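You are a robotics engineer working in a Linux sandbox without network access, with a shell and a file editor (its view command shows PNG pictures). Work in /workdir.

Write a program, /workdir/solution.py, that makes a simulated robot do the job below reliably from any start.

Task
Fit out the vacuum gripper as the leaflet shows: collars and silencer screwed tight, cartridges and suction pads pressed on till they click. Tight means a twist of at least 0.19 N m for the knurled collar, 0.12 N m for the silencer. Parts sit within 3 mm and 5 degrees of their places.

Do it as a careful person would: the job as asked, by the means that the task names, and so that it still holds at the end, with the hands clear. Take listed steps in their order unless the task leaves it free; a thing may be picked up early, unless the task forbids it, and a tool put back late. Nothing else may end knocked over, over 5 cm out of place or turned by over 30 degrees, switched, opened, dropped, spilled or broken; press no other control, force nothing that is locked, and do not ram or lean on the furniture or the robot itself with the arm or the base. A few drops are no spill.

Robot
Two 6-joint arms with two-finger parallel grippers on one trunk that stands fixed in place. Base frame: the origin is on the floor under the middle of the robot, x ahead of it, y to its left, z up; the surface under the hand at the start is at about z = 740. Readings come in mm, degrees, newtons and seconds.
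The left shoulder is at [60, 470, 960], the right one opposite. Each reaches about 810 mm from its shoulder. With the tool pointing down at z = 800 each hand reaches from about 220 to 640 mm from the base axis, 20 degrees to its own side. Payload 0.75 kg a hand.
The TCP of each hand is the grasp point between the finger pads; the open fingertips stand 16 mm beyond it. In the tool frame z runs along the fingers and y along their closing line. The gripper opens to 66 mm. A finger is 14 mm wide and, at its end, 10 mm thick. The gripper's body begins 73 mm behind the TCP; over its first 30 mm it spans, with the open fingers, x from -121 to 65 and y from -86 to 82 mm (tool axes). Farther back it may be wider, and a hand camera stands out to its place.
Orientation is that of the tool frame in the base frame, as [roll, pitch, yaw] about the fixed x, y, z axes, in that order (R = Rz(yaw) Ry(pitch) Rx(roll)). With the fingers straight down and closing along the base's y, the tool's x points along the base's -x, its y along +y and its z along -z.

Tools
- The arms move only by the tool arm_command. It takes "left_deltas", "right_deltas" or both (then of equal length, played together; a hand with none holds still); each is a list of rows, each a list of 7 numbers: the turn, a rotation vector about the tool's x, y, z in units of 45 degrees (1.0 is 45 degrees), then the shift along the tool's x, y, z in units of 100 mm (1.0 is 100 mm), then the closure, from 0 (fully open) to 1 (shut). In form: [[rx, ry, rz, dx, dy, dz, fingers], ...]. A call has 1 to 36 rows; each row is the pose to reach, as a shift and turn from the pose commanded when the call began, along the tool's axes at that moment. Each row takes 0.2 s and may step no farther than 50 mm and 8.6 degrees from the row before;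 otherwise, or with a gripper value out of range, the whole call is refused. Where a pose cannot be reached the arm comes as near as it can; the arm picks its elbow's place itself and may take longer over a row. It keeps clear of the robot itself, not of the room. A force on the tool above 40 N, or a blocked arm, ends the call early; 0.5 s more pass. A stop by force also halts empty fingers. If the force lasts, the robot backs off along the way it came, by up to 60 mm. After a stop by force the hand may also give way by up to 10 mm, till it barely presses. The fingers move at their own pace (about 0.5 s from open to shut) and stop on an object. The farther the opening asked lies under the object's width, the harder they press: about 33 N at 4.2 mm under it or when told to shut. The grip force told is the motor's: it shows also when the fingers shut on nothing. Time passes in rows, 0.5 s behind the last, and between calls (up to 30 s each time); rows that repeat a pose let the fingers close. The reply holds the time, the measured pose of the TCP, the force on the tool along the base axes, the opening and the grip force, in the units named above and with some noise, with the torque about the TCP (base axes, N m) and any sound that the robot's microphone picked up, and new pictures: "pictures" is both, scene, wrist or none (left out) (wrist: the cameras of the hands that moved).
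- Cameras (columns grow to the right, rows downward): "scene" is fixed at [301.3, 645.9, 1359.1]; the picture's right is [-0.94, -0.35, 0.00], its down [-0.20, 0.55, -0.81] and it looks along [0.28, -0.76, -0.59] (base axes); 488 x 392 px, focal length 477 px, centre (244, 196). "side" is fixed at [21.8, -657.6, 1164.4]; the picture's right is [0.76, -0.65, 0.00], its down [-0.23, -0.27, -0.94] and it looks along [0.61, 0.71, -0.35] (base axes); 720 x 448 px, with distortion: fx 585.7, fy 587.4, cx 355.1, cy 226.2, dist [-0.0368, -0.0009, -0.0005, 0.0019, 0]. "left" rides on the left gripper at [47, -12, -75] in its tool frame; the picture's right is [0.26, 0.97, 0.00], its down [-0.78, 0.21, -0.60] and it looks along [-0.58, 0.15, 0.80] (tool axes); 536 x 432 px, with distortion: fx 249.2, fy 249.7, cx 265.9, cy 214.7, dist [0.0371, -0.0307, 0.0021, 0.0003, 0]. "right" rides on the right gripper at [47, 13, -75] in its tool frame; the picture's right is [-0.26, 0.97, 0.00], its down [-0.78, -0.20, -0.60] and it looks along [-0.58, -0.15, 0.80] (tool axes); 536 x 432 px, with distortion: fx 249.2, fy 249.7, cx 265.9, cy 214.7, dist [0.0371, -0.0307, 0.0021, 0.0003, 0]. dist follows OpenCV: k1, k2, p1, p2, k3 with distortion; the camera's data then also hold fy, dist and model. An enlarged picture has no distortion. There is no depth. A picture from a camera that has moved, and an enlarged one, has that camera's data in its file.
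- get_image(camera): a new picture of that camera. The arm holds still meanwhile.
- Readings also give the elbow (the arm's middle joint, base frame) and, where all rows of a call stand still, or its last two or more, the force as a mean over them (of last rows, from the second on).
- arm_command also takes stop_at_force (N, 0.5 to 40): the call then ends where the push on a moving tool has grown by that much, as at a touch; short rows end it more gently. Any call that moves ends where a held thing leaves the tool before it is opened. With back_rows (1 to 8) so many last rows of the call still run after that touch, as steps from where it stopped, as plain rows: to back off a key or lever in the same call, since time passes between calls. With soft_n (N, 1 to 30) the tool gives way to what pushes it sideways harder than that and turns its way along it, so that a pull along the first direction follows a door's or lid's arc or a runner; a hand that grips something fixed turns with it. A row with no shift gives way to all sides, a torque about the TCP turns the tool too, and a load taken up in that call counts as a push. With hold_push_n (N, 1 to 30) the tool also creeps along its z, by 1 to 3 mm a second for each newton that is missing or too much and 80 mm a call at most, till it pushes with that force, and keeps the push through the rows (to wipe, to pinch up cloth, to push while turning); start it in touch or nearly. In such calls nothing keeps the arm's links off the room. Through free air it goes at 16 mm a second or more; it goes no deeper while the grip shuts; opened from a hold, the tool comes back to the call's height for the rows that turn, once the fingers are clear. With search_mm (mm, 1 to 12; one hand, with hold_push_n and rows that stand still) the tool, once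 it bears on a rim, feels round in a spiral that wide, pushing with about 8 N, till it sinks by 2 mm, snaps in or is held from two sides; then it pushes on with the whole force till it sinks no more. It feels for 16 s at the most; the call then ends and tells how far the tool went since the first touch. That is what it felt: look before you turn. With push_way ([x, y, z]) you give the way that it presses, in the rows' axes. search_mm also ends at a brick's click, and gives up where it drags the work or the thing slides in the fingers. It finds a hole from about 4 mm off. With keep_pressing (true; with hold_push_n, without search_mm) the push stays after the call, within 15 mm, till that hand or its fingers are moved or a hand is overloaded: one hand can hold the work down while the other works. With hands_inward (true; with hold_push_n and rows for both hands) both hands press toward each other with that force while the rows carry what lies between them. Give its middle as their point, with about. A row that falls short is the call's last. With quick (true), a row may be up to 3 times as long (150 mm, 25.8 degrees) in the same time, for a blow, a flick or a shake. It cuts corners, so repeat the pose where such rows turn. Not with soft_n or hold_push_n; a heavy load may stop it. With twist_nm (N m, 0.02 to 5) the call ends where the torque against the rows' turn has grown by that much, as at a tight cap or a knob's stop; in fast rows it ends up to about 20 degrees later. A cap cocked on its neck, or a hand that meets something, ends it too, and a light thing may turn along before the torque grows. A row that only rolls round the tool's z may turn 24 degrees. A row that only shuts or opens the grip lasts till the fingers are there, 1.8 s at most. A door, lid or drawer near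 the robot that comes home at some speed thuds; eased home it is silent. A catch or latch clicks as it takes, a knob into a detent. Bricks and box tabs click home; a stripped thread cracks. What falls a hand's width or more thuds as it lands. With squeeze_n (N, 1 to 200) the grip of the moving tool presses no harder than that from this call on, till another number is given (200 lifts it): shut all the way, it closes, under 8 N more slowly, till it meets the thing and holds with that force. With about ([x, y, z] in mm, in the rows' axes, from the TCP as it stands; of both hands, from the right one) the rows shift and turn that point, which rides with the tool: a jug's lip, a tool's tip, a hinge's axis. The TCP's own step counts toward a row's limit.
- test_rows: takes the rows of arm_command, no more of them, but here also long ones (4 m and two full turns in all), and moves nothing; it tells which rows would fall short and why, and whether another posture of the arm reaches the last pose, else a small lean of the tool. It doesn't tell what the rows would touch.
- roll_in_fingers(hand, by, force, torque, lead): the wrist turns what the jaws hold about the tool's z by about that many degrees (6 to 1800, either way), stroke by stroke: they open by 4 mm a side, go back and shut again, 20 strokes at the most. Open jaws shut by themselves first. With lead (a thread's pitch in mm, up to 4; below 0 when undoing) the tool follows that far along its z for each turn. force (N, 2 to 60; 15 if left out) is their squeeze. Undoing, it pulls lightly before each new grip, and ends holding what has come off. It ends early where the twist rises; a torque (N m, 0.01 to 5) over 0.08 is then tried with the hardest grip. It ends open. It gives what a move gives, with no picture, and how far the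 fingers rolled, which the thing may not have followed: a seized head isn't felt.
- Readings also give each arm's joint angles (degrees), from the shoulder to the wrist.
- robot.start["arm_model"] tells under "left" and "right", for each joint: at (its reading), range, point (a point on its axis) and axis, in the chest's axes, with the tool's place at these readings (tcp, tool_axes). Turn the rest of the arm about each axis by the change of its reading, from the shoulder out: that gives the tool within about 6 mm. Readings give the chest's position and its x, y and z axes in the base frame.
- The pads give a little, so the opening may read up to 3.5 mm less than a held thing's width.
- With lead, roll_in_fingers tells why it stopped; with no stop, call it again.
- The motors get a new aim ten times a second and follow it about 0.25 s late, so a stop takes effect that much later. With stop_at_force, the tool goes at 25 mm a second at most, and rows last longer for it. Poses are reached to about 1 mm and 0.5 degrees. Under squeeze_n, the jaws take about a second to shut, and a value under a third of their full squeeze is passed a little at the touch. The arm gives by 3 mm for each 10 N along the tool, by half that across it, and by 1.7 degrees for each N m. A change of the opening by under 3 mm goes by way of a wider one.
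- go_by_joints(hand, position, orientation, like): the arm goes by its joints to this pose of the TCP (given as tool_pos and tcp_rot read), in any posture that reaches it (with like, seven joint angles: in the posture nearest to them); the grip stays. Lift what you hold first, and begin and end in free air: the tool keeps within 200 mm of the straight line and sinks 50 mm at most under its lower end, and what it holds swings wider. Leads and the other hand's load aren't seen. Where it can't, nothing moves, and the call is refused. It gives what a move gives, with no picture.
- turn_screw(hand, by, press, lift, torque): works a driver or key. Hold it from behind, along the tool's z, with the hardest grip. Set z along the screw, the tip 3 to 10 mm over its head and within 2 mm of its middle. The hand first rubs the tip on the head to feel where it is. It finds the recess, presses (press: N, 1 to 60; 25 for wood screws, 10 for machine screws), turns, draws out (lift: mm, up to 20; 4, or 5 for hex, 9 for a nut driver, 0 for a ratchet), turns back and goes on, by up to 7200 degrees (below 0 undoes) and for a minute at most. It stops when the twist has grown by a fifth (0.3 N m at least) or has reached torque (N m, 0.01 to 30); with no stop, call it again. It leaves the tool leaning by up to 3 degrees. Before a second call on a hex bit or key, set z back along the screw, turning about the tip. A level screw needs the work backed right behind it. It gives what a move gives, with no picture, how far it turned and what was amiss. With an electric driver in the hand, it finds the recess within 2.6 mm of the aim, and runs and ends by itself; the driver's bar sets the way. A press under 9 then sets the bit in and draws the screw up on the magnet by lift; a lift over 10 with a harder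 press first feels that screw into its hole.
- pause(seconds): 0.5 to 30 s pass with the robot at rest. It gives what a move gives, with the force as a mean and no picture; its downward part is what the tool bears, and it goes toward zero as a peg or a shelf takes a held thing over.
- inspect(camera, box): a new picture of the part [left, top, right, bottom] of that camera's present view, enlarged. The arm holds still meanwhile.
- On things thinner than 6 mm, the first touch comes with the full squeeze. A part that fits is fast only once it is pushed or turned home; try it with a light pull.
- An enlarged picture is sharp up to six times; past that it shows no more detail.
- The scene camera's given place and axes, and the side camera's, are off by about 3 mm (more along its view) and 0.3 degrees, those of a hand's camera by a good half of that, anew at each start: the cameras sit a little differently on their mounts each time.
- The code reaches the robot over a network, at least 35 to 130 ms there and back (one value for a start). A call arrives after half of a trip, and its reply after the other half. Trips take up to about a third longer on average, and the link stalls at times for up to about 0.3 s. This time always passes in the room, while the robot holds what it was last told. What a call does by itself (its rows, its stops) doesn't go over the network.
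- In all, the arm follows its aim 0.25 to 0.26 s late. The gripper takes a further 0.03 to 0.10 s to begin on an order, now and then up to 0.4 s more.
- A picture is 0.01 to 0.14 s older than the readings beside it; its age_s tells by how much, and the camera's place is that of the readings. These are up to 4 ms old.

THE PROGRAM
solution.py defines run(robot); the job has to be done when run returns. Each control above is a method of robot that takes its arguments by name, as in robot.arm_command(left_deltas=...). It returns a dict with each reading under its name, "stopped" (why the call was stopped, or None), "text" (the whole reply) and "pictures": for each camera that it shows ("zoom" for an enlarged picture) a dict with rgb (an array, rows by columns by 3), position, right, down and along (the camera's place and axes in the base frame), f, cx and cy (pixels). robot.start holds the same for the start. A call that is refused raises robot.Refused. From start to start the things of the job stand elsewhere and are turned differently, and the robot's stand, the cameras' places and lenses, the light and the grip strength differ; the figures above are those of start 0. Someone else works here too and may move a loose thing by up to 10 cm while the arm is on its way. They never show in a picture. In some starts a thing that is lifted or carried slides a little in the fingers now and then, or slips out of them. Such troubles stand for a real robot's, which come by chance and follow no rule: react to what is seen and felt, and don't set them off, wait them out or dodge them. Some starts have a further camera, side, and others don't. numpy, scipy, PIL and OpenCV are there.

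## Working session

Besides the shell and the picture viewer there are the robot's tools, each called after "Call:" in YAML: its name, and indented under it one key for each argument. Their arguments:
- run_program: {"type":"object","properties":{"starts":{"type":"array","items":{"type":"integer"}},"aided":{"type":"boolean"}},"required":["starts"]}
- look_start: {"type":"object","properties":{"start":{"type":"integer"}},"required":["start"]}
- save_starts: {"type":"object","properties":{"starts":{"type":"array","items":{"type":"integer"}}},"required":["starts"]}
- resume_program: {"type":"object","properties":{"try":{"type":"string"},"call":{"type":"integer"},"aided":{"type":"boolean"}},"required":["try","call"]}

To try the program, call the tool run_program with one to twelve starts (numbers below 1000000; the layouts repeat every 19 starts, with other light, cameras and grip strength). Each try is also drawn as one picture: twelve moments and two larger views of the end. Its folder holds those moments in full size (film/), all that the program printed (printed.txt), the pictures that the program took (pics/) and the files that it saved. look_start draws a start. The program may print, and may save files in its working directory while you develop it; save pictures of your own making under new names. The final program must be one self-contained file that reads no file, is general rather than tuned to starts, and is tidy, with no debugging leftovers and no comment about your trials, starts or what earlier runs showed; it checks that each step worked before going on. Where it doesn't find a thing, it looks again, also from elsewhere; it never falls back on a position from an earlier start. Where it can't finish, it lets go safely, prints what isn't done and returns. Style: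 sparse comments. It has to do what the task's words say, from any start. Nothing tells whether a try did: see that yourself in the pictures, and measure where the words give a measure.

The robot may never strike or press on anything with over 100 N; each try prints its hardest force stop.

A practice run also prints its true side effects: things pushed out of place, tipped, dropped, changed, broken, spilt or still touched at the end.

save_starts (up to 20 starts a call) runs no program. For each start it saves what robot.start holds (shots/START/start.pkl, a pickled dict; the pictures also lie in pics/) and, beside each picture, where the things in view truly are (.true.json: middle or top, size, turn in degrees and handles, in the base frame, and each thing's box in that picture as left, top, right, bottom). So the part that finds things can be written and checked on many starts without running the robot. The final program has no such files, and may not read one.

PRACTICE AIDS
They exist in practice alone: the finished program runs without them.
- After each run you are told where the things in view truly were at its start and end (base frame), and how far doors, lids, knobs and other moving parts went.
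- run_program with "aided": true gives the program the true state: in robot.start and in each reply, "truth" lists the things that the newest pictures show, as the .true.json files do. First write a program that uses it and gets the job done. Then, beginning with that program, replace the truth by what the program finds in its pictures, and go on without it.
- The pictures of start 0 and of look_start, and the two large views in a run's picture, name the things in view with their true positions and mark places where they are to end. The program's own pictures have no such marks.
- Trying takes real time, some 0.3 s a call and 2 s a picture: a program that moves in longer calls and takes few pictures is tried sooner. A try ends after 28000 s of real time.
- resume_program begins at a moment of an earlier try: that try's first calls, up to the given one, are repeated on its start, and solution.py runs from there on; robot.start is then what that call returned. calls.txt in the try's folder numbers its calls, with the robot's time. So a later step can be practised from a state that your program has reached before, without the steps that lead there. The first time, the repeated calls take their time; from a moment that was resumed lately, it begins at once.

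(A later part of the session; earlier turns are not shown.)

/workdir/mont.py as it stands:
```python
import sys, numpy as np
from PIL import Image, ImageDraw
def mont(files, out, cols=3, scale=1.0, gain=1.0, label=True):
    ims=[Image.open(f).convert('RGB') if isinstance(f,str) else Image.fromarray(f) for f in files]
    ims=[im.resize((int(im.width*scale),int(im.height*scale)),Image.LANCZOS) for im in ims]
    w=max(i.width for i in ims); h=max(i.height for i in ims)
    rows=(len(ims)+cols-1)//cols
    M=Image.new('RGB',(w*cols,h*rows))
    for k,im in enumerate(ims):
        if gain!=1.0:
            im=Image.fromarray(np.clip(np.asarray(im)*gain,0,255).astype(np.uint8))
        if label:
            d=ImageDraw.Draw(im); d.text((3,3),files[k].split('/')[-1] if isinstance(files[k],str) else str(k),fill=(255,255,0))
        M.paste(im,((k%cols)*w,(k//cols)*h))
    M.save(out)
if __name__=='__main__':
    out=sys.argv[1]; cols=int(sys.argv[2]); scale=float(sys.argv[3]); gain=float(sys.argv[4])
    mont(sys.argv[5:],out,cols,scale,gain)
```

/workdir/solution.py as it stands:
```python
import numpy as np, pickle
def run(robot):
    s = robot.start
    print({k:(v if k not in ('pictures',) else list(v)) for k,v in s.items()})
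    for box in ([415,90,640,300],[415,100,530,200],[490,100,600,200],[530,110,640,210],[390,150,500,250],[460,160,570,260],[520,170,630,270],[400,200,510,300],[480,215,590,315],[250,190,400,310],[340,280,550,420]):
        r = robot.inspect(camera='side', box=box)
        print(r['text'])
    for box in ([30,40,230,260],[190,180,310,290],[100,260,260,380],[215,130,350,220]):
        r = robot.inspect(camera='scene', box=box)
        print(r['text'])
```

View /workdir/v/a.png

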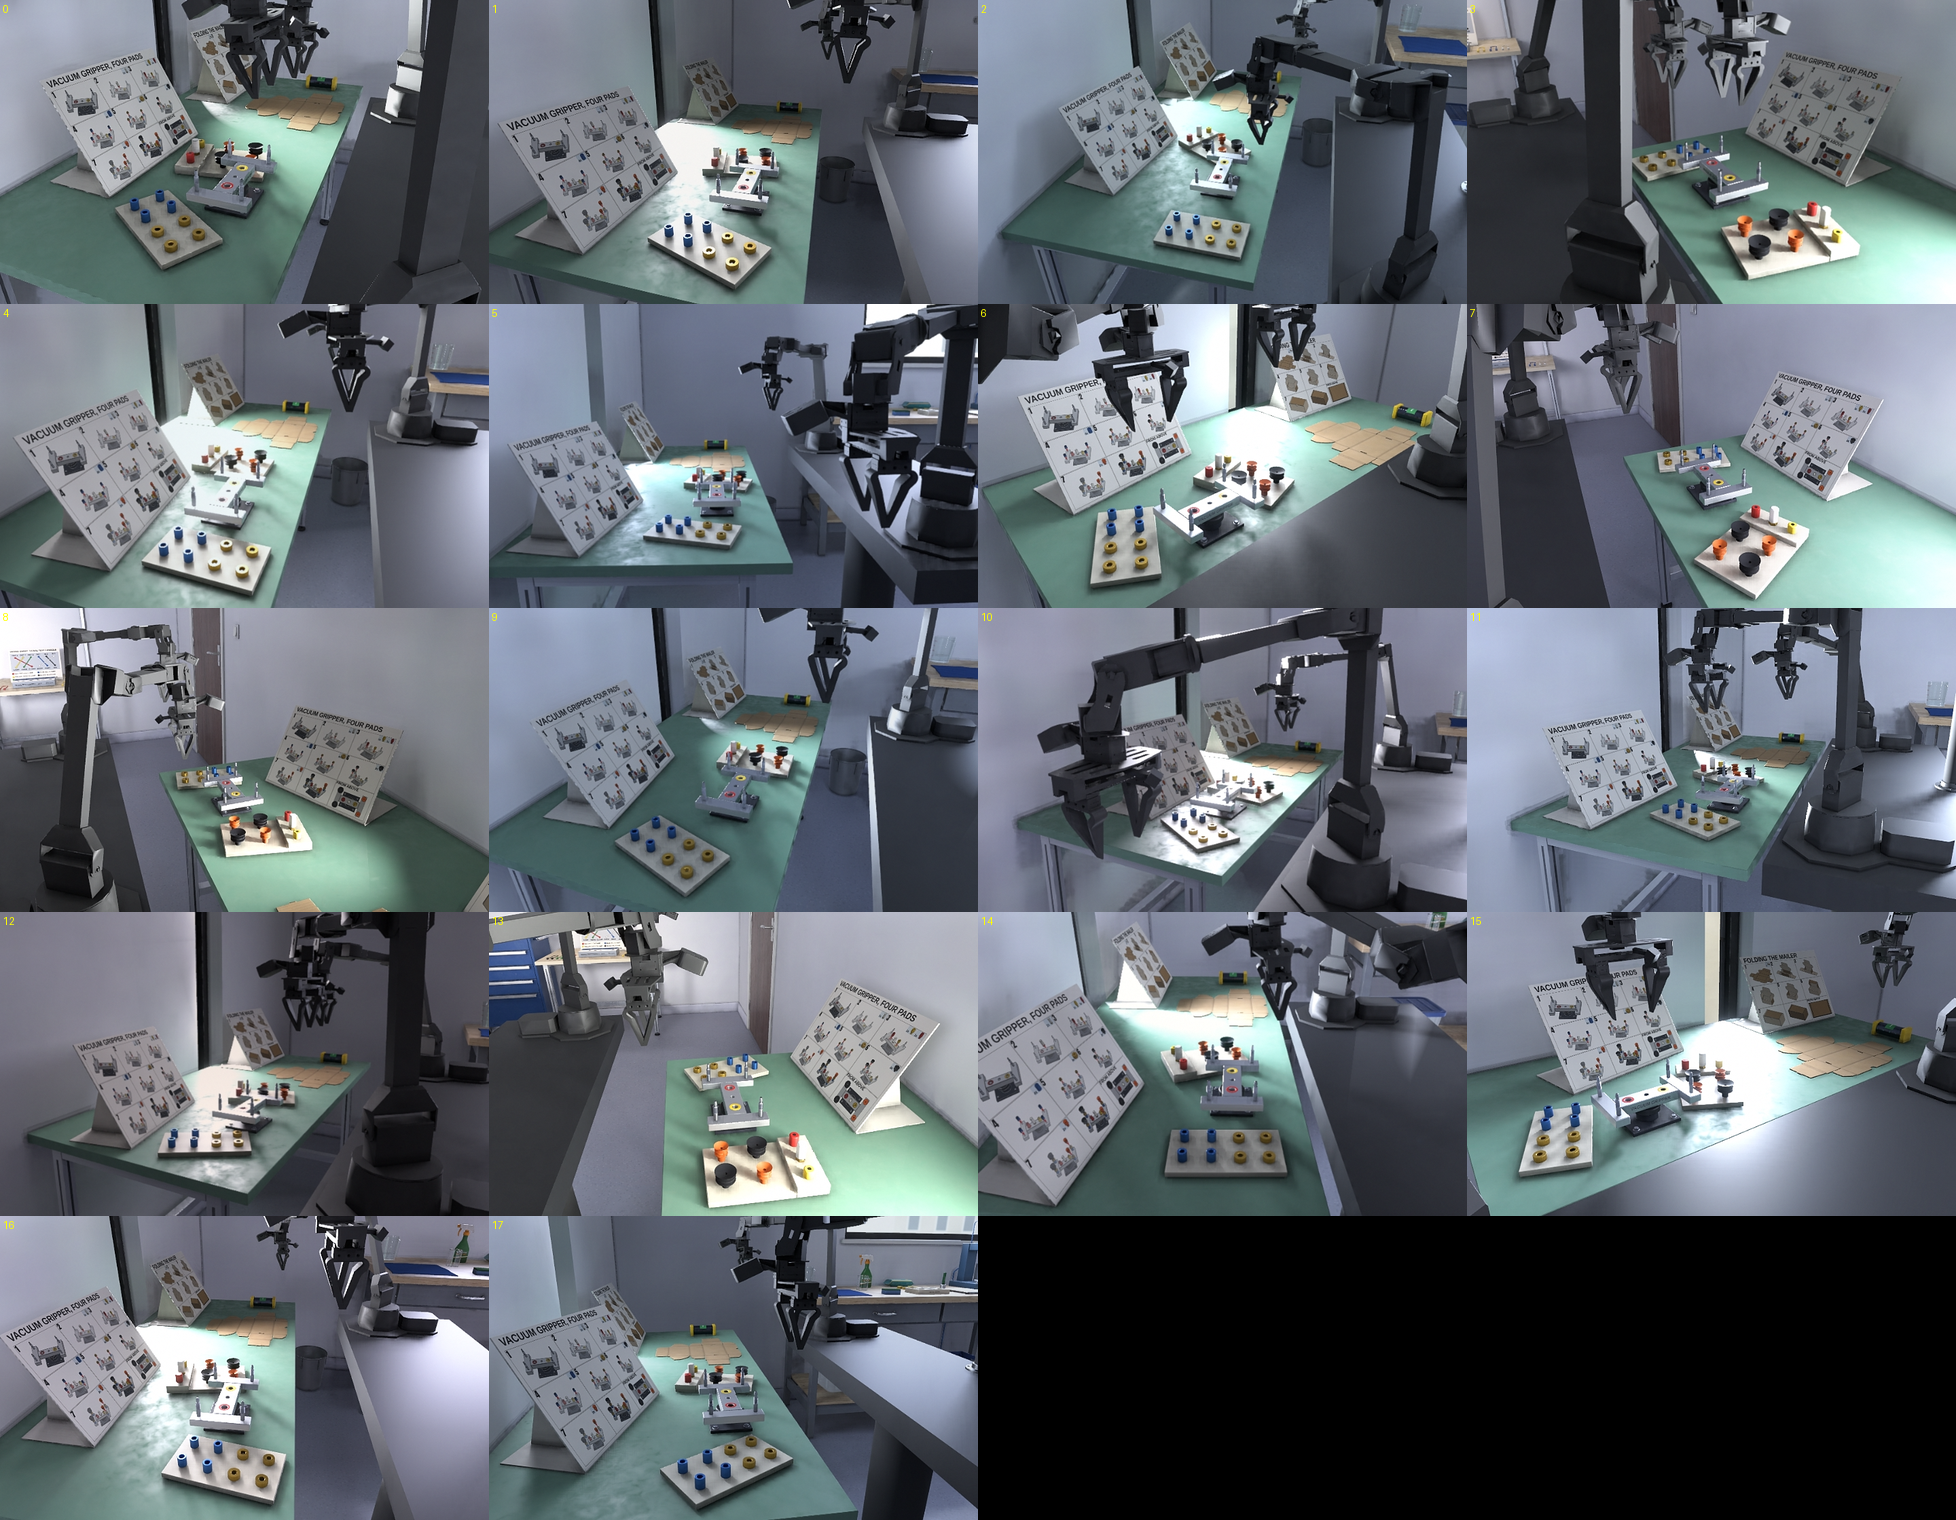

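```bash
cd /workdir; cat > base0.py <<'EOF'
import numpy as np, pickle, time
from scipy.spatial.transform import Rotation as Rot
np.set_printoptions(precision=2, suppress=True, linewidth=200)
def rpy(a): return Rot.from_euler('xyz', a, degrees=True).as_matrix()
def down(yaw=0): return rpy([180,0,180+yaw])
class X:
    def __init__(s, robot):
        s.r=robot; s.last=robot.start; s.log=[]; s.grip={'left':0,'right':0}
    def call(s, name, tag='', **k):
        r=getattr(s.r,name)(**k)
        s.log.append((name,tag,k,r))
        if 'left_tool_pos' in r: s.last=r
        return r
    def pose(s,h):
        return np.array(s.last[h+'_tool_pos'],float), rpy(s.last[h+'_tcp_rot'])
    def rel(s,h,dp,rv=(0,0,0),grip=None,step=30,hold=0,tag='',n=None,**k):
        if grip is not None: s.grip[h]=grip
        p,R=s.pose(h)
        d=R.T@np.array(dp,float); w=R.T@np.array(rv,float)
        n=n or int(max(1,np.ceil(np.linalg.norm(d)/step),np.ceil(np.linalg.norm(w)/7)))
        rows=[list(w*i/n/45)+list(d*i/n/100)+[s.grip[h]] for i in range(1,n+1)]
        rows+= [rows[-1]]*hold
        rows=[[float(v) for v in r] for r in rows]
        return s.call('arm_command',tag,**{h+'_deltas':rows},**k)
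    def to(s,h,p,R,iters=2,**k):
        for i in range(iters):
            p0,R0=s.pose(h)
            r=s.rel(h,np.array(p)-p0,Rot.from_matrix(R@R0.T).as_rotvec(degrees=True),**k)
            s.show(h,'to')
        return r
    def show(s,h,tag=''):
        l=s.last
        print(tag,l['t'],l[h+'_tool_pos'],l[h+'_tcp_rot'],'F',l[h+'_wrist_force'],'T',l[h+'_ft_torque'],'o',l[h+'_opening'],l[h+'_finger_force'],'q',l[h+'_joint angles'],l['stopped'])
    def save(s):
        pickle.dump((s.r.start,s.log),open('log.pkl','wb'))
EOF
cat base0.py > solution.py; cat >> solution.py <<'EOF'
def run(robot):
    x=X(robot); t0=time.time()
    try:
        x.to('right',[300,-450,1050],down(0),iters=1)
        h='left'
        for p,yaw in (([480,10,960],0),([480,60,900],-45),([540,80,880],-45),([460,-60,880],0),([560,200,860],-30),([510,210,830],0),([500,0,880],-90)):
            x.to(h,p,down(yaw))
            r=x.call('get_image',camera=h); print(r['text'], time.time()-t0)
            r=x.call('inspect',camera=h,box=[134,60,402,276]); print(r['text'], time.time()-t0)
        x.to(h,[500,0,920],down(-30))
        for ax in range(3):
            for st in (1,1,1,1,1,1,-1,-1,-1,-1,-1,-1,-1,-1):
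                d=np.zeros(3); d[ax]=st
                x.rel(h,d); x.show(h,f'step {d}')
        print(time.time()-t0)
        x.to(h,[300,450,1050],down(0),iters=1)
        h='right'
        for p,yaw in (([480,-10,960],0),([480,-60,900],45),([500,-230,880],0),([590,-250,880],30),([500,0,880],90)):
            x.to(h,p,down(yaw))
            r=x.call('get_image',camera=h); print(r['text'], time.time()-t0)
            r=x.call('inspect',camera=h,box=[134,60,402,276]); print(r['text'], time.time()-t0)
        for g in (0.3,0.6,0.8,1.0):
            x.rel(h,[0,0,0],grip=g,hold=2); x.show(h,f'grip {g}')
            r=x.call('get_image',camera=h)
        print(x.last['text'])
    finally:
        x.save()
EOF
```

```text
(no output)
```

Call:
run_program:
  starts: [0]

```text
start 0: the program ran to its end; ended at 80 s after 102 calls; force stops 0; side effects: none; picture: runs/003_start0/film.png
truly, at the start (base frame, mm): spacer sleeve middle [654.0, 229.0, 765.0], turned 86.0 degrees; spacer sleeve middle [649.0, 169.0, 765.0], turned 86.0 degrees; spacer sleeve middle [598.0, 233.0, 765.0], turned 86.0 degrees; spacer sleeve middle [594.0, 173.0, 765.0], turned 86.0 degrees; knurled collar middle [542.0, 237.0, 760.0], turned 86.0 degrees; large suction pad middle [536.0, -201.0, 772.0], turned 79.0 degrees; knurled collar middle [538.0, 177.0, 760.0], turned 86.0 degrees; large suction pad middle [450.0, -257.0, 772.0], turned 79.0 degrees; knurled collar middle [486.0, 241.0, 760.0], turned 86.0 degrees; small suction pad middle [522.0, -272.0, 772.0], turned 79.0 degrees; knurled collar middle [482.0, 181.0, 760.0], turned 86.0 degrees; small suction pad middle [464.0, -186.0, 772.0], turned 79.0 degrees; silencer middle [612.0, -253.0, 784.0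], turned 79.0 degrees; ejector cartridge middle [621.0, -206.0, 771.0], turned 79.0 degrees; filter cartridge middle [602.0, -300.0, 768.0], turned 79.0 degrees; pad board middle [533.0, -237.0, 753.0], turned -101.0 degrees
truly, at the end (base frame, mm): spacer sleeve middle [654.0, 229.0, 765.0], turned 86.0 degrees; spacer sleeve middle [649.0, 169.0, 765.0], turned 86.0 degrees; spacer sleeve middle [598.0, 233.0, 765.0], turned 86.0 degrees; spacer sleeve middle [594.0, 173.0, 765.0], turned 86.0 degrees; knurled collar middle [542.0, 237.0, 760.0], turned 86.0 degrees; large suction pad middle [536.0, -201.0, 772.0], turned 79.0 degrees; knurled collar middle [538.0, 177.0, 760.0], turned 86.0 degrees; large suction pad middle [450.0, -257.0, 772.0], turned 79.0 degrees; knurled collar middle [486.0, 241.0, 760.0], turned 86.0 degrees; small suction pad middle [522.0, -272.0, 772.0], turned 79.0 degrees; knurled collar middle [482.0, 181.0, 760.0], turned 86.0 degrees; small suction pad middle [464.0, -186.0, 772.0], turned 79.0 degrees; silencer middle [612.0, -253.0, 784.0], turned 79.0 degrees; ejector cartridge middle [621.0, -206.0, 771.0], turned 79.0 degrees; filter cartridge middle [602.0, -300.0, 768.0], turned 79.0 degrees; pad board middle [533.0, -237.0, 753.0], turned -101.0 degrees
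truly, parts that move: brown mailer left front ear turns from 90 (shut) to 0 (open) degrees: -0 at the start, -0 to -0 on the way, -0 at the end
98.4, -228.8, 877.2] [179.9, -0.3, 179.9] F [1.9, 1.0, -3.5] T [0.02, -0.08, -0.02] o 66.0 0.1 q [28.6, 34.2, 0.0, 74.8, 0.3, 71.3, 28.6] None
taken 98.8636462688446
2.02 times; it has an f, cx and cy of its own 99.58699107170105
to 70.9 [591.7, -248.5, 895.4] [-180.0, 1.3, -150.5] F [-10.2, -5.0, -1.5] T [0.03, -0.1, -0.02] o 66.0 0.2 q [22.5, 51.5, 0.0, 39.6, 0.2, 87.7, -7.0] None
to 71.7 [592.8, -249.2, 881.7] [179.9, 0.2, -149.9] F [-3.5, -1.7, 0.7] T [-0.06, 0.1, -0.01] o 66.0 0.0 q [22.5, 53.0, 0.0, 39.0, 0.2, 87.9, -7.7] None
taken 103.4579062461853
2.02 times; it has an f, cx and cy of its own 104.19960689544678
to 73.3 [543.8, -126.3, 875.3] [179.7, -0.6, -120.5] F [-4.0, -2.3, 0.7] T [0.13, -0.04, 0.0] o 66.0 0.1 q [35.3, 65.9, 0.0, 15.0, 0.0, 99.6, -24.1] None
to 74.1 [539.7, -121.8, 877.8] [-179.9, -0.2, -118.8] F [-3.1, -1.8, 0.1] T [-0.06, 0.12, -0.02] o 66.0 0.0 q [36.0, 65.0, 0.0, 16.6, -0.2, 98.6, -25.3] None
taken 108.4841570854187
2.02 times; it has an f, cx and cy of its own 109.233802318573
grip 0.3 75.7 [540.3, -121.8, 876.1] [-180.0, -0.3, -118.6] F [-5.0, -3.0, -0.9] T [0.06, -0.14, 0.02] o 46.0 0.0 q [36.0, 65.0, 0.0, 16.9, -0.2, 98.4, -25.5] None
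grip 0.6 77.1 [541.1, -122.3, 870.2] [179.9, -0.5, -118.5] F [-4.4, -1.7, -1.0] T [0.05, -0.14, 0.0] o 26.0 0.0 q [36.0, 65.0, 0.0, 17.8, -0.2, 97.8, -25.6] None
grip 0.8 78.3 [542.3, -120.7, 879.4] [-179.7, 0.3, -118.5] F [0.2, -0.1, 0.6] T [-0.06, -0.01, -0.01] o 13.0 0.0 q [36.0, 66.1, 0.0, 14.0, -0.2, 99.7, -25.6] None
grip 1.0 79.7 [541.4, -122.6, 873.7] [179.9, -0.5, -118.5] F [1.5, 1.5, -0.2] T [-0.12, 0.09, -0.01] o 0.0 25.6 q [36.0, 67.2, 0.0, 13.0, -0.3, 100.4, -25.6] None
t: 79.7
left_tool_pos: [296.0, 448.7, 1048.3]
left_tcp_rot: [-179.1, 0.2, 180.0]
left_wrist_force: [1.3, -0.6, -0.4]
left_mean force: [1.89, -0.19, 0.05]
left_ft_torque: [0.03, -0.03, 0.01]
left_opening: 66.1
left_finger_force: 0.1
left_joint angles: [4.4, -23.0, 0.0, 115.3, 0.9, 87.4, 4.3]
left_elbow: [0.3, 475.7, 1258.4]
right_tool_pos: [541.4, -122.6, 873.7]
right_tcp_rot: [179.9, -0.5, -118.5]
right_wrist_force: [1.5, 1.5, -0.2]
right_mean force: [0.96, 0.39, 0.64]
right_ft_torque: [-0.12, 0.09, -0.01]
right_opening: 0.0
right_finger_force: 25.6
right_joint angles: [36.0, 67.2, 0.0, 13.0, -0.3, 100.4, -25.6]
right_elbow: [302.1, -296.3, 1022.6]
right joints allow a turn about the tool's z of: [200.0, -150.0]
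chest position: [-0.0, 0.0, 959.9]
chest axes: [[1.0, 0.0, 0.0], [0.0, 1.0, 0.0], [0.0, 0.0, 1.0]]
```

```bash
cd /workdir; cut -c1-230 runs/003_start0/printed.txt | head -95; ls runs/003_start0 runs/003_start0/pics
```

```text
to 3.0 [301.2, -450.8, 1049.0] [179.1, 0.0, 179.9] F [4.8, 0.2, 1.2] T [-0.03, -0.17, -0.02] o 66.0 0.0 q [3.8, -22.1, 0.0, 114.3, 0.8, 87.7, 3.9] None
to 5.0 [427.5, 56.1, 1004.2] [179.9, 0.1, 179.8] F [-2.2, 1.1, 1.1] T [-0.05, -0.02, 0.02] o 66.1 0.0 q [48.4, 53.3, 0.0, 14.6, -0.1, 112.3, 48.2] None
to 5.7 [428.6, 54.0, 1001.3] [179.7, -0.1, 179.8] F [-2.4, 2.8, 0.3] T [-0.1, -0.15, 0.04] o 66.1 0.1 q [48.4, 53.9, 0.0, 14.1, -0.1, 112.3, 48.2] None
taken 7.266167163848877
2.02 times; it has an f, cx and cy of its own 8.077954530715942
to 7.9 [480.0, 62.5, 899.2] [-179.8, -0.5, 135.3] F [-6.2, 6.5, 0.0] T [0.15, 0.11, 0.01] o 66.1 0.0 q [44.0, 60.1, 0.0, 22.2, 0.1, 98.3, -0.7] None
to 8.7 [483.6, 60.4, 899.2] [-179.9, 0.3, 135.0] F [-5.8, 4.8, -0.3] T [-0.14, -0.07, -0.02] o 66.1 0.0 q [44.0, 62.3, 0.0, 17.8, 0.0, 99.7, -1.0] None
taken 12.191293478012085
2.02 times; it has an f, cx and cy of its own 13.119121074676514
to 9.7 [490.2, 64.7, 893.6] [-180.0, 0.2, 134.9] F [-1.7, 0.7, 1.6] T [-0.12, -0.07, -0.03] o 66.1 0.1 q [43.4, 65.0, 0.0, 13.4, 0.0, 101.6, -1.8] None
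to 10.5 [490.2, 63.8, 895.6] [180.0, 0.3, 134.8] F [-0.2, 0.0, 1.1] T [0.05, 0.08, 0.01] o 66.1 0.1 q [43.4, 65.4, 0.0, 12.3, 0.0, 102.0, -1.9] None
taken 16.339123964309692
2.02 times; it has an f, cx and cy of its own 17.207926034927368
to 11.4 [489.4, 62.4, 894.0] [180.0, 0.5, 136.5] F [-1.6, 1.7, 2.0] T [-0.16, -0.1, -0.02] o 66.1 0.1 q [43.4, 65.3, 0.0, 12.7, 0.0, 101.6, -0.3] None
to 12.2 [488.3, 61.2, 894.5] [-180.0, 0.7, 137.4] F [-0.7, 0.4, 0.1] T [-0.13, -0.15, -0.02] o 66.1 0.1 q [43.6, 65.5, 0.0, 12.3, 0.0, 101.6, 0.9] None
taken 20.77682662010193
2.02 times; it has an f, cx and cy of its own 21.687516450881958
to 14.1 [559.4, 199.0, 844.5] [-179.8, -1.6, 150.2] F [11.0, -6.6, -0.7] T [0.08, 0.13, 0.02] o 66.1 0.0 q [28.3, 53.9, 0.0, 44.4, 0.2, 83.4, -1.5] None
to 14.8 [561.5, 199.8, 859.3] [-179.7, 0.0, 149.7] F [12.4, -6.9, -0.6] T [0.09, 0.08, 0.01] o 66.1 0.0 q [28.3, 51.3, 0.0, 46.7, 0.2, 82.1, -2.0] None
taken 25.925689458847046
2.02 times; it has an f, cx and cy of its own 26.791770696640015
to 16.6 [508.7, 211.1, 830.6] [180.0, 0.2, 179.8] F [7.7, -4.8, -1.3] T [0.08, 0.09, 0.03] o 66.1 0.1 q [29.8, 40.7, 0.0, 72.3, -0.1, 66.8, 29.6] None
to 17.4 [508.5, 211.2, 830.7] [180.0, 0.2, 179.9] F [1.8, -0.8, -3.3] T [0.0, -0.03, 0.01] o 66.1 0.0 q [29.8, 40.7, 0.0, 72.4, -0.1, 66.8, 29.7] None
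taken 31.011807203292847
2.02 times; it has an f, cx and cy of its own 31.810966730117798
to 19.9 [505.2, 72.3, 875.8] [179.2, 1.0, 121.5] F [-2.9, 2.2, 1.2] T [-0.08, -0.08, 0.03] o 66.1 0.0 q [41.9, 66.4, 0.0, 14.1, -0.5, 98.4, -16.7] None
to 20.7 [504.9, 72.5, 875.3] [179.3, 0.8, 120.9] F [-0.1, 0.5, 1.3] T [0.12, 0.12, 0.03] o 66.1 0.1 q [41.9, 67.0, 0.0, 13.1, -0.5, 99.0, -17.4] None
taken 36.500269174575806
2.02 times; it has an f, cx and cy of its own 37.3962779045105
to 21.6 [506.3, 69.8, 876.0] [179.3, 0.8, 121.4] F [-1.8, 1.4, 0.7] T [-0.12, -0.13, 0.0] o 66.1 0.0 q [42.1, 66.9, 0.0, 12.9, -0.5, 99.2, -16.7] None
to 22.4 [506.4, 69.6, 876.4] [179.3, 0.9, 121.9] F [0.7, 0.5, 0.2] T [0.01, 0.02, 0.0] o 66.1 0.1 q [42.1, 67.1, 0.0, 12.4, -0.5, 99.5, -16.1] None
step [1. 0. 0.] 23.2 [506.3, 69.5, 876.3] [179.3, 0.9, 121.9] F [-0.7, 1.2, 1.0] T [-0.04, -0.03, 0.0] o 66.1 0.0 q [42.1, 67.0, 0.0, 12.7, -0.5, 99.3, -16.1] None
step [1. 0. 0.] 23.9 [506.2, 69.6, 875.9] [179.3, 0.8, 121.9] F [0.3, 0.0, 1.5] T [0.1, 0.12, -0.02] o 66.1 0.1 q [42.1, 67.2, 0.0, 12.3, -0.5, 99.5, -16.1] None
step [1. 0. 0.] 24.8 [506.2, 69.6, 875.8] [179.3, 0.8, 121.9] F [-1.2, 0.6, 0.4] T [0.01, 0.0, 0.02] o 66.1 0.1 q [42.1, 67.1, 0.0, 12.5, -0.5, 99.4, -16.1] None
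step [1. 0. 0.] 25.5 [505.5, 70.4, 877.6] [179.2, 1.1, 121.9] F [-1.6, 1.3, 1.8] T [-0.09, -0.09, -0.01] o 66.1 0.1 q [42.1, 66.9, 0.0, 12.7, -0.5, 99.2, -16.2] None
step [1. 0. 0.] 26.3 [505.6, 70.4, 877.6] [179.2, 1.1, 121.9] F [-2.3, 1.3, 1.0] T [-0.11, -0.09, 0.05] o 66.1 0.0 q [42.1, 66.9, 0.0, 12.6, -0.5, 99.2, -16.2] None
step [1. 0. 0.] 27.1 [505.7, 70.8, 877.7] [179.3, 1.0, 121.8] F [-0.4, 1.7, 1.5] T [-0.12, -0.13, 0.0] o 66.1 0.1 q [42.1, 67.0, 0.0, 12.6, -0.5, 99.3, -16.2] None
step [-1.  0.  0.] 27.8 [505.6, 71.2, 876.4] [179.4, 1.0, 121.8] F [-1.2, 0.0, 0.9] T [-0.1, -0.13, 0.03] o 66.1 0.1 q [42.1, 67.0, 0.0, 12.5, -0.5, 99.4, -16.2] None
step [-1.  0.  0.] 28.6 [505.6, 71.2, 876.8] [179.4, 0.8, 122.0] F [-0.6, 0.0, 1.0] T [0.11, 0.12, 0.04] o 66.1 0.1 q [42.0, 67.4, 0.0, 12.0, -0.5, 99.7, -16.2] None
step [-1.  0.  0.] 29.4 [504.3, 70.9, 870.5] [179.4, 0.3, 121.8] F [-0.2, -1.0, -1.3] T [0.08, 0.13, -0.01] o 66.1 0.1 q [42.0, 67.7, 0.0, 12.2, -0.5, 99.7, -16.2] None
step [-1.  0.  0.] 30.1 [502.9, 72.3, 858.6] [179.6, -0.6, 121.8] F [2.3, -1.5, -3.0] T [0.12, 0.12, -0.02] o 66.1 0.1 q [42.0, 68.5, 0.0, 12.9, -0.5, 99.2, -16.2] None
step [-1.  0.  0.] 30.9 [502.4, 74.1, 859.4] [179.6, -0.6, 121.8] F [10.5, -7.8, -1.8] T [0.1, 0.14, 0.03] o 66.1 0.2 q [42.0, 64.6, 0.0, 20.7, -0.5, 95.2, -16.2] None
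step [-1.  0.  0.] 31.6 [499.9, 74.3, 858.1] [179.8, -0.7, 121.8] F [11.2, -9.1, -0.9] T [0.11, 0.12, 0.0] o 66.1 0.0 q [42.1, 63.4, 0.0, 23.4, -0.5, 93.9, -16.1] None
step [-1.  0.  0.] 32.4 [499.8, 74.3, 858.1] [179.8, -0.7, 121.8] F [11.1, -9.7, -1.7] T [0.14, 0.13, -0.01] o 66.1 0.0 q [42.1, 63.3, 0.0, 23.4, -0.5, 93.8, -16.1] None
step [-1.  0.  0.] 33.2 [499.3, 74.7, 858.8] [179.8, -0.7, 121.8] F [12.3, -9.3, -0.8] T [0.1, 0.12, -0.04] o 66.1 0.1 q [42.1, 62.3, 0.0, 25.4, -0.5, 92.9, -16.1] None
step [0. 1. 0.] 33.9 [499.4, 75.6, 858.0] [179.8, -0.7, 121.8] F [11.8, -11.1, -1.2] T [0.13, 0.17, 0.02] o 66.1 0.1 q [42.1, 61.8, 0.0, 26.4, -0.5, 92.4, -16.1] None
step [0. 1. 0.] 34.7 [497.9, 75.0, 859.2] [179.8, -0.7, 121.8] F [11.9, -9.6, -1.1] T [0.1, 0.18, -0.04] o 66.1 0.0 q [42.1, 61.6, 0.0, 26.7, -0.5, 92.3, -16.1] None
step [0. 1. 0.] 35.5 [497.6, 75.2, 858.9] [179.8, -0.7, 121.8] F [12.0, -10.5, -1.0] T [0.12, 0.09, -0.02] o 66.1 0.0 q [42.1, 61.4, 0.0, 27.3, -0.5, 92.0, -16.1] None
step [0. 1. 0.] 36.4 [498.1, 77.2, 860.0] [179.8, -0.7, 121.8] F [9.2, -8.0, -2.8] T [0.1, 0.06, -0.01] o 66.1 0.1 q [42.1, 60.7, 0.0, 28.6, -0.5, 91.3, -16.1] None
step [0. 1. 0.] 37.2 [498.2, 77.1, 860.3] [179.8, -0.6, 121.8] F [6.1, -6.4, -2.3] T [0.01, 0.04, -0.05] o 66.1 0.1 q [42.1, 60.6, 0.0, 28.6, -0.5, 91.3, -16.1] None
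step [0. 1. 0.] 38.2 [497.6, 77.7, 859.1] [179.6, -0.7, 121.8] F [12.7, -10.7, 0.0] T [0.13, 0.12, 0.03] o 66.1 0.0 q [42.1, 60.1, 0.0, 29.8, -0.5, 90.7, -16.2] None
step [ 0. -1.  0.] 39.0 [497.7, 77.8, 859.2] [179.6, -0.7, 121.8] F [3.5, -2.6, -2.4] T [-0.06, -0.08, 0.04] o 66.1 0.0 q [42.0, 60.1, 0.0, 29.8, -0.5, 90.8, -16.2] None
step [ 0. -1.  0.] 39.7 [498.8, 76.6, 861.7] [179.6, -0.4, 121.9] F [4.3, -2.5, -1.8] T [0.01, 0.02, -0.02] o 66.1 0.1 q [42.0, 60.1, 0.0, 29.3, -0.5, 91.0, -16.2] None
step [ 0. -1.  0.] 40.5 [499.9, 74.0, 869.2] [179.4, 0.4, 121.9] F [-5.4, 5.1, -1.4] T [-0.1, -0.13, -0.03] o 66.1 0.1 q [42.0, 60.2, 0.0, 27.5, -0.5, 91.8, -16.2] None
step [ 0. -1.  0.] 41.2 [499.9, 73.9, 869.4] [179.4, 0.4, 121.9] F [-5.5, 5.6, -1.1] T [-0.14, -0.1, -0.01] o 66.1 0.1 q [42.0, 60.2, 0.0, 27.5, -0.5, 91.8, -16.2] None
step [ 0. -1.  0.] 42.0 [502.3, 73.1, 872.6] [179.3, 0.7, 121.9] F [-6.6, 6.4, -0.8] T [-0.13, -0.13, 0.02] o 66.1 0.1 q [42.1, 60.3, 0.0, 26.8, -0.5, 92.1, -16.1] None
step [ 0. -1.  0.] 42.8 [500.5, 72.8, 872.6] [179.3, 0.7, 121.9] F [-4.2, 4.3, -1.8] T [-0.13, -0.12, 0.0] o 66.1 0.1 q [42.1, 60.3, 0.0, 26.9, -0.5, 92.1, -16.0] None
step [ 0. -1.  0.] 43.6 [500.3, 72.6, 876.1] [179.3, 0.9, 121.9] F [-8.1, 7.3, -0.7] T [-0.1, -0.11, -0.03] o 66.1 0.1 q [42.3, 60.5, 0.0, 25.7, -0.5, 92.8, -15.9] None
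step [ 0. -1.  0.] 44.3 [501.1, 71.5, 876.9] [179.3, 1.0, 121.9] F [-8.6, 8.0, -1.3] T [-0.11, -0.13, -0.01] o 66.1 0.0 q [42.3, 60.9, 0.0, 24.7, -0.5, 93.3, -15.9] None
step [0. 0. 1.] 45.1 [501.1, 71.5, 876.9] [179.3, 1.0, 121.9] F [-6.8, 6.4, -0.8] T [-0.1, -0.13, 0.01] o 66.1 0.0 q [42.3, 60.9, 0.0, 24.7, -0.5, 93.3, -15.9] None
step [0. 0. 1.] 45.9 [500.1, 70.8, 877.1] [179.3, 0.9, 121.9] F [-8.3, 8.3, -0.7] T [-0.14, -0.13, 0.02] o 66.1 0.0 q [42.3, 61.0, 0.0, 24.5, -0.5, 93.5, -15.9] None
step [0. 0. 1.] 46.7 [500.8, 70.4, 880.5] [179.3, 0.9, 121.9] F [-2.4, 2.7, 0.7] T [-0.03, -0.01, -0.01] o 66.1 0.1 q [42.3, 61.5, 0.0, 23.1, -0.5, 94.3, -15.9] None
step [0. 0. 1.] 47.5 [500.7, 70.4, 880.8] [179.3, 0.9, 121.9] F [-7.4, 7.7, -0.4] T [-0.14, -0.12, 0.01] o 66.1 0.1 q [42.3, 61.7, 0.0, 22.8, -0.5, 94.5, -15.9] None
step [0. 0. 1.] 48.3 [500.6, 70.5, 880.9] [179.3, 0.9, 121.9] F [-7.3, 6.8, -0.9] T [-0.13, -0.16, 0.0] o 66.1 0.1 q [42.3, 61.7, 0.0, 22.8, -0.5, 94.6, -15.9] None
step [0. 0. 1.] 49.0 [501.1, 71.8, 880.3] [179.3, 0.8, 121.9] F [-6.8, 6.9, 0.2] T [-0.13, -0.09, -0.04] o 66.1 0.0 q [42.4, 61.7, 0.0, 22.5, -0.5, 94.8, -15.9] None
step [ 0.  0. -1.] 49.8 [500.8, 69.6, 880.9] [179.3, 0.9, 121.9] F [-7.8, 8.3, -0.6] T [-0.12, -0.16, -0.02] o 66.1 0.0 q [42.4, 61.8, 0.0, 22.1, -0.5, 95.0, -15.8] None
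step [ 0.  0. -1.] 50.6 [500.8, 69.5, 880.9] [179.3, 1.0, 121.8] F [-4.0, 4.1, 0.5] T [0.01, -0.01, -0.04] o 66.1 0.1 q [42.4, 61.8, 0.0, 22.2, -0.5, 95.0, -15.8] None
step [ 0.  0. -1.] 51.4 [499.6, 70.3, 877.9] [179.3, 1.0, 121.8] F [2.3, -2.8, 1.3] T [0.08, 0.15, -0.01] o 66.1 0.0 q [42.5, 61.6, 0.0, 23.0, -0.5, 94.4, -15.8] None
step [ 0.  0. -1.] 52.1 [499.7, 70.2, 877.7] [179.3, 0.9, 121.8] F [-5.2, 4.6, -0.6] T [0.02, 0.02, 0.03] o 66.1 0.2 q [42.5, 61.7, 0.0, 22.8, -0.5, 94.5, -15.8] None
step [ 0.  0. -1.] 52.9 [498.2, 70.3, 873.7] [179.4, 0.5, 121.7] F [5.0, -4.5, 1.2] T [0.13, 0.13, 0.0] o 66.1 0.1 q [42.5, 61.5, 0.0, 24.1, -0.5, 93.7, -15.8] None
step [ 0.  0. -1.] 53.7 [498.2, 70.3, 873.6] [179.4, 0.5, 121.7] F [-1.4, 1.6, -0.8] T [0.11, 0.08, 0.03] o 66.1 0.0 q [42.5, 61.6, 0.0, 24.0, -0.5, 93.7, -15.8] None
step [ 0.  0. -1.] 54.4 [500.2, 71.1, 870.7] [179.4, 0.5, 121.7] F [4.4, -3.2, 1.9] T [0.09, 0.1, 0.04] o 66.1 0.0 q [42.5, 61.4, 0.0, 24.9, -0.5, 93.0, -15.8] None
step [ 0.  0. -1.] 55.2 [500.3, 71.0, 870.6] [179.4, 0.5, 121.7] F [-1.5, 1.2, -0.3] T [0.06, 0.11, 0.01] o 66.1 0.0 q [42.5, 61.5, 0.0, 24.8, -0.5, 93.0, -15.8] None
78.80729079246521
to 59.0 [300.0, 448.8, 1048.2] [-179.2, 0.6, 179.9] F [3.3, -0.5, 1.0] T [0.03, -0.15, 0.03] o 66.1 0.1 q [4.5, -22.7, 0.0, 115.0, 0.8, 87.2, 4.3] None
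to 62.6 [457.6, -64.6, 969.5] [-179.7, 0.5, -179.7] F [-4.0, -4.6, -0.9] T [0.1, -0.02, 0.02] o 66.0 0.1 q [45.7, 55.6, 0.0, 17.0, -0.5, 107.3, 45.2] None
to 63.4 [457.5, -64.6, 962.9] [-179.0, -0.4, -179.8] F [1.1, 0.2, -0.5] T [-0.06, 0.11, -0.01] o 66.0 0.1 q [45.7, 58.5, 0.0, 12.7, -0.5, 109.7, 45.2] None
taken 89.00188064575195
2.02 times; it has an f, cx and cy of its own 89.73086166381836
to 65.5 [480.3, -60.6, 907.7] [-179.7, 0.8, -135.0] F [-4.1, -3.5, -0.2] T [-0.03, -0.02, -0.02] o 66.0 0.0 q [44.4, 58.1, 0.0, 24.4, -0.3, 96.8, -0.6] None
to 66.2 [480.5, -60.1, 899.1] [-179.9, 0.4, -135.2] F [-8.1, -7.7, -1.4] T [0.03, -0.08, -0.03] o 66.0 0.1 q [44.2, 58.8, 0.0, 24.6, -0.1, 96.3, -0.6] None
taken 93.5948920249939
2.02 times; it has an f, cx and cy of its own 94.31618762016296
to 68.4 [499.5, -235.0, 869.1] [-179.5, -1.5, -179.5] F [9.1, 4.3, -1.5] T [-0.12, 0.13, 0.02] o 66.0 0.2 q [28.1, 35.4, 0.0, 74.4, 0.3, 71.8, 27.4] None
to 69.2 [498.4, -228.8, 877.2] [179.9, -0.3, 179.9] F [1.9, 1.0, -3.5] T [0.02, -0.08, -0.02] o 66.0 0.1 q [28.6, 34.2, 0.0, 74.8, 0.3, 71.3, 28.6] None
taken 98.8636462688446
2.02 times; it has an f, cx and cy of its own 99.58699107170105
to 70.9 [591.7, -248.5, 895.4] [-180.0, 1.3, -150.5] F [-10.2, -5.0, -1.5] T [0.03, -0.1, -0.02] o 66.0 0.2 q [22.5, 51.5, 0.0, 39.6, 0.2, 87.7, -7.0] None
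to 71.7 [592.8, -249.2, 881.7] [179.9, 0.2, -149.9] F [-3.5, -1.7, 0.7] T [-0.06, 0.1, -0.01] o 66.0 0.0 q [22.5, 53.0, 0.0, 39.0, 0.2, 87.9, -7.7] None
taken 103.4579062461853
2.02 times; it has an f, cx and cy of its own 104.19960689544678
to 73.3 [543.8, -126.3, 875.3] [179.7, -0.6, -120.5] F [-4.0, -2.3, 0.7] T [0.13, -0.04, 0.0] o 66.0 0.1 q [35.3, 65.9, 0.0, 15.0, 0.0, 99.6, -24.1] None
to 74.1 [539.7, -121.8, 877.8] [-179.9, -0.2, -118.8] F [-3.1, -1.8, 0.1] T [-0.06, 0.12, -0.02] o 66.0 0.0 q [36.0, 65.0, 0.0, 16.6, -0.2, 98.6, -25.3] None
taken 108.4841570854187
2.02 times; it has an f, cx and cy of its own 109.233802318573
runs/003_start0:
calls.txt
film
film.png
log.pkl
pics
printed.txt
solution.py

runs/003_start0/pics:
000_left.json
000_left.png
000_right.json
000_right.png
000_scene.json
000_scene.png
000_side.json
000_side.png
005_left.json
005_left.png
006_zoom.json
006_zoom.png
009_left.json
009_left.png
010_zoom.json
010_zoom.png
013_left.json
013_left.png
014_zoom.json
014_zoom.png
018_left.json
018_left.png
019_zoom.json
019_zoom.png
022_left.json
022_left.png
023_zoom.json
023_zoom.png
027_left.json
027_left.png
028_zoom.json
028_zoom.png
031_left.json
031_left.png
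032_zoom.json
032_zoom.png
088_right.json
088_right.png
089_zoom.json
089_zoom.png
092_right.json
092_right.png
093_zoom.json
093_zoom.png
097_right.json
097_right.png
098_zoom.json
098_zoom.png
101_right.json
101_right.png
102_zoom.json
102_zoom.png
106_right.json
106_right.png
107_zoom.json
107_zoom.png
109_right.json
109_right.png
111_right.json
111_right.png
113_right.json
113_right.png
116_right.json
116_right.png
```

View /workdir/runs/003_start0/film.png

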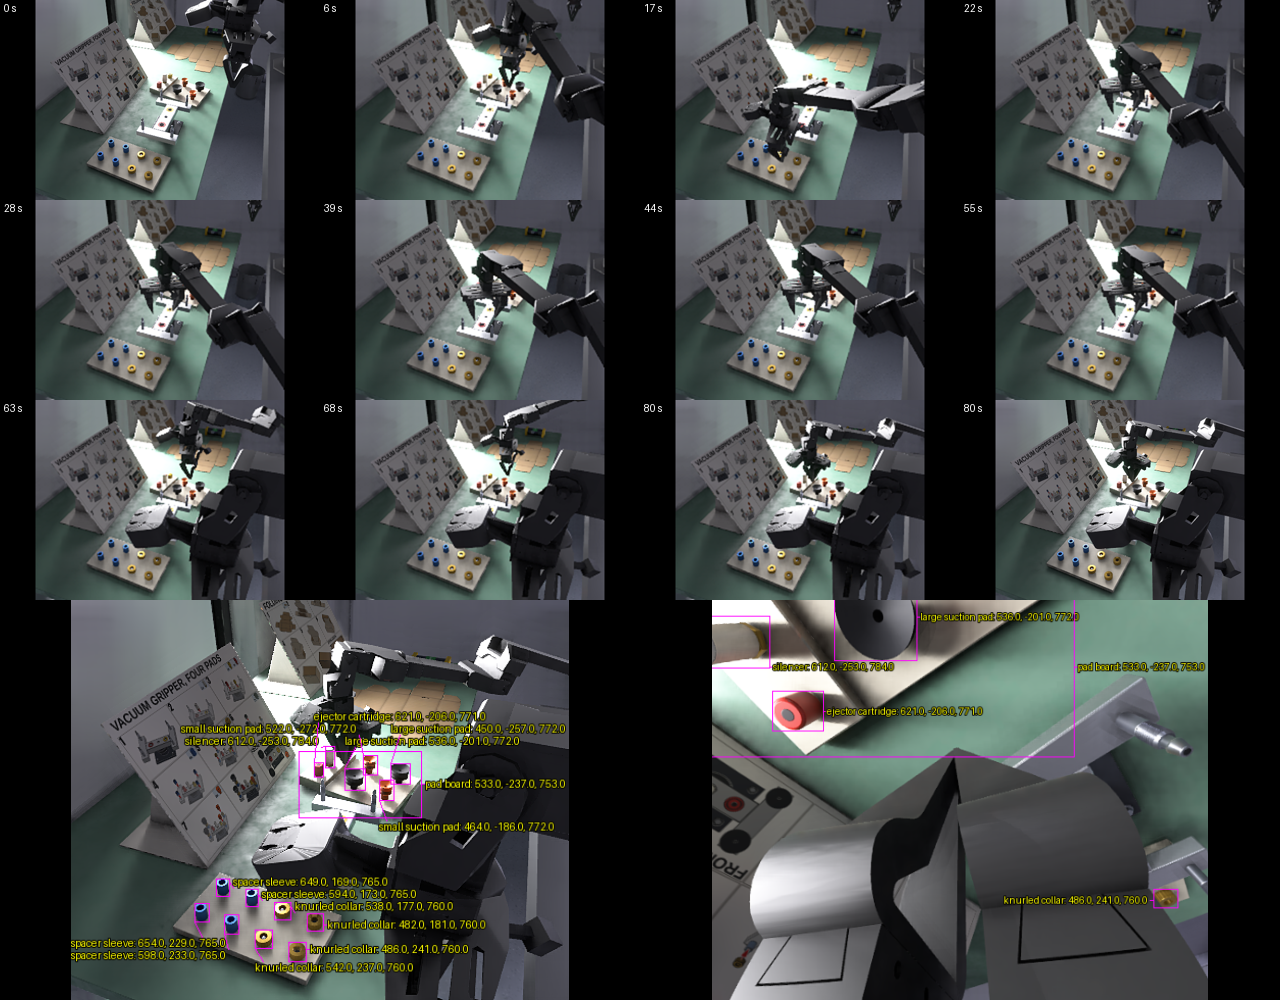

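```bash
cd /workdir; P=runs/003_start0/pics; python3 mont.py v/a.png 4 0.95 1.0 $P/005_left.png $P/009_left.png $P/013_left.png $P/022_left.png $P/027_left.png $P/031_left.png $P/088_right.png $P/092_right.png $P/097_right.png $P/101_right.png $P/106_right.png $P/109_right.png $P/111_right.png $P/113_right.png $P/010_zoom.png $P/028_zoom.png; cat $P/010_zoom.json
```

```text
{"position": [440.8, 84.5, 975.7], "right": [0.5026, 0.8646, -0.0018], "down": [0.692, -0.401, 0.6003], "along": [0.5183, -0.303, -0.7997], "f": 502.4, "cx": 263.9, "cy": 310.2, "age_s": 0.02}
```

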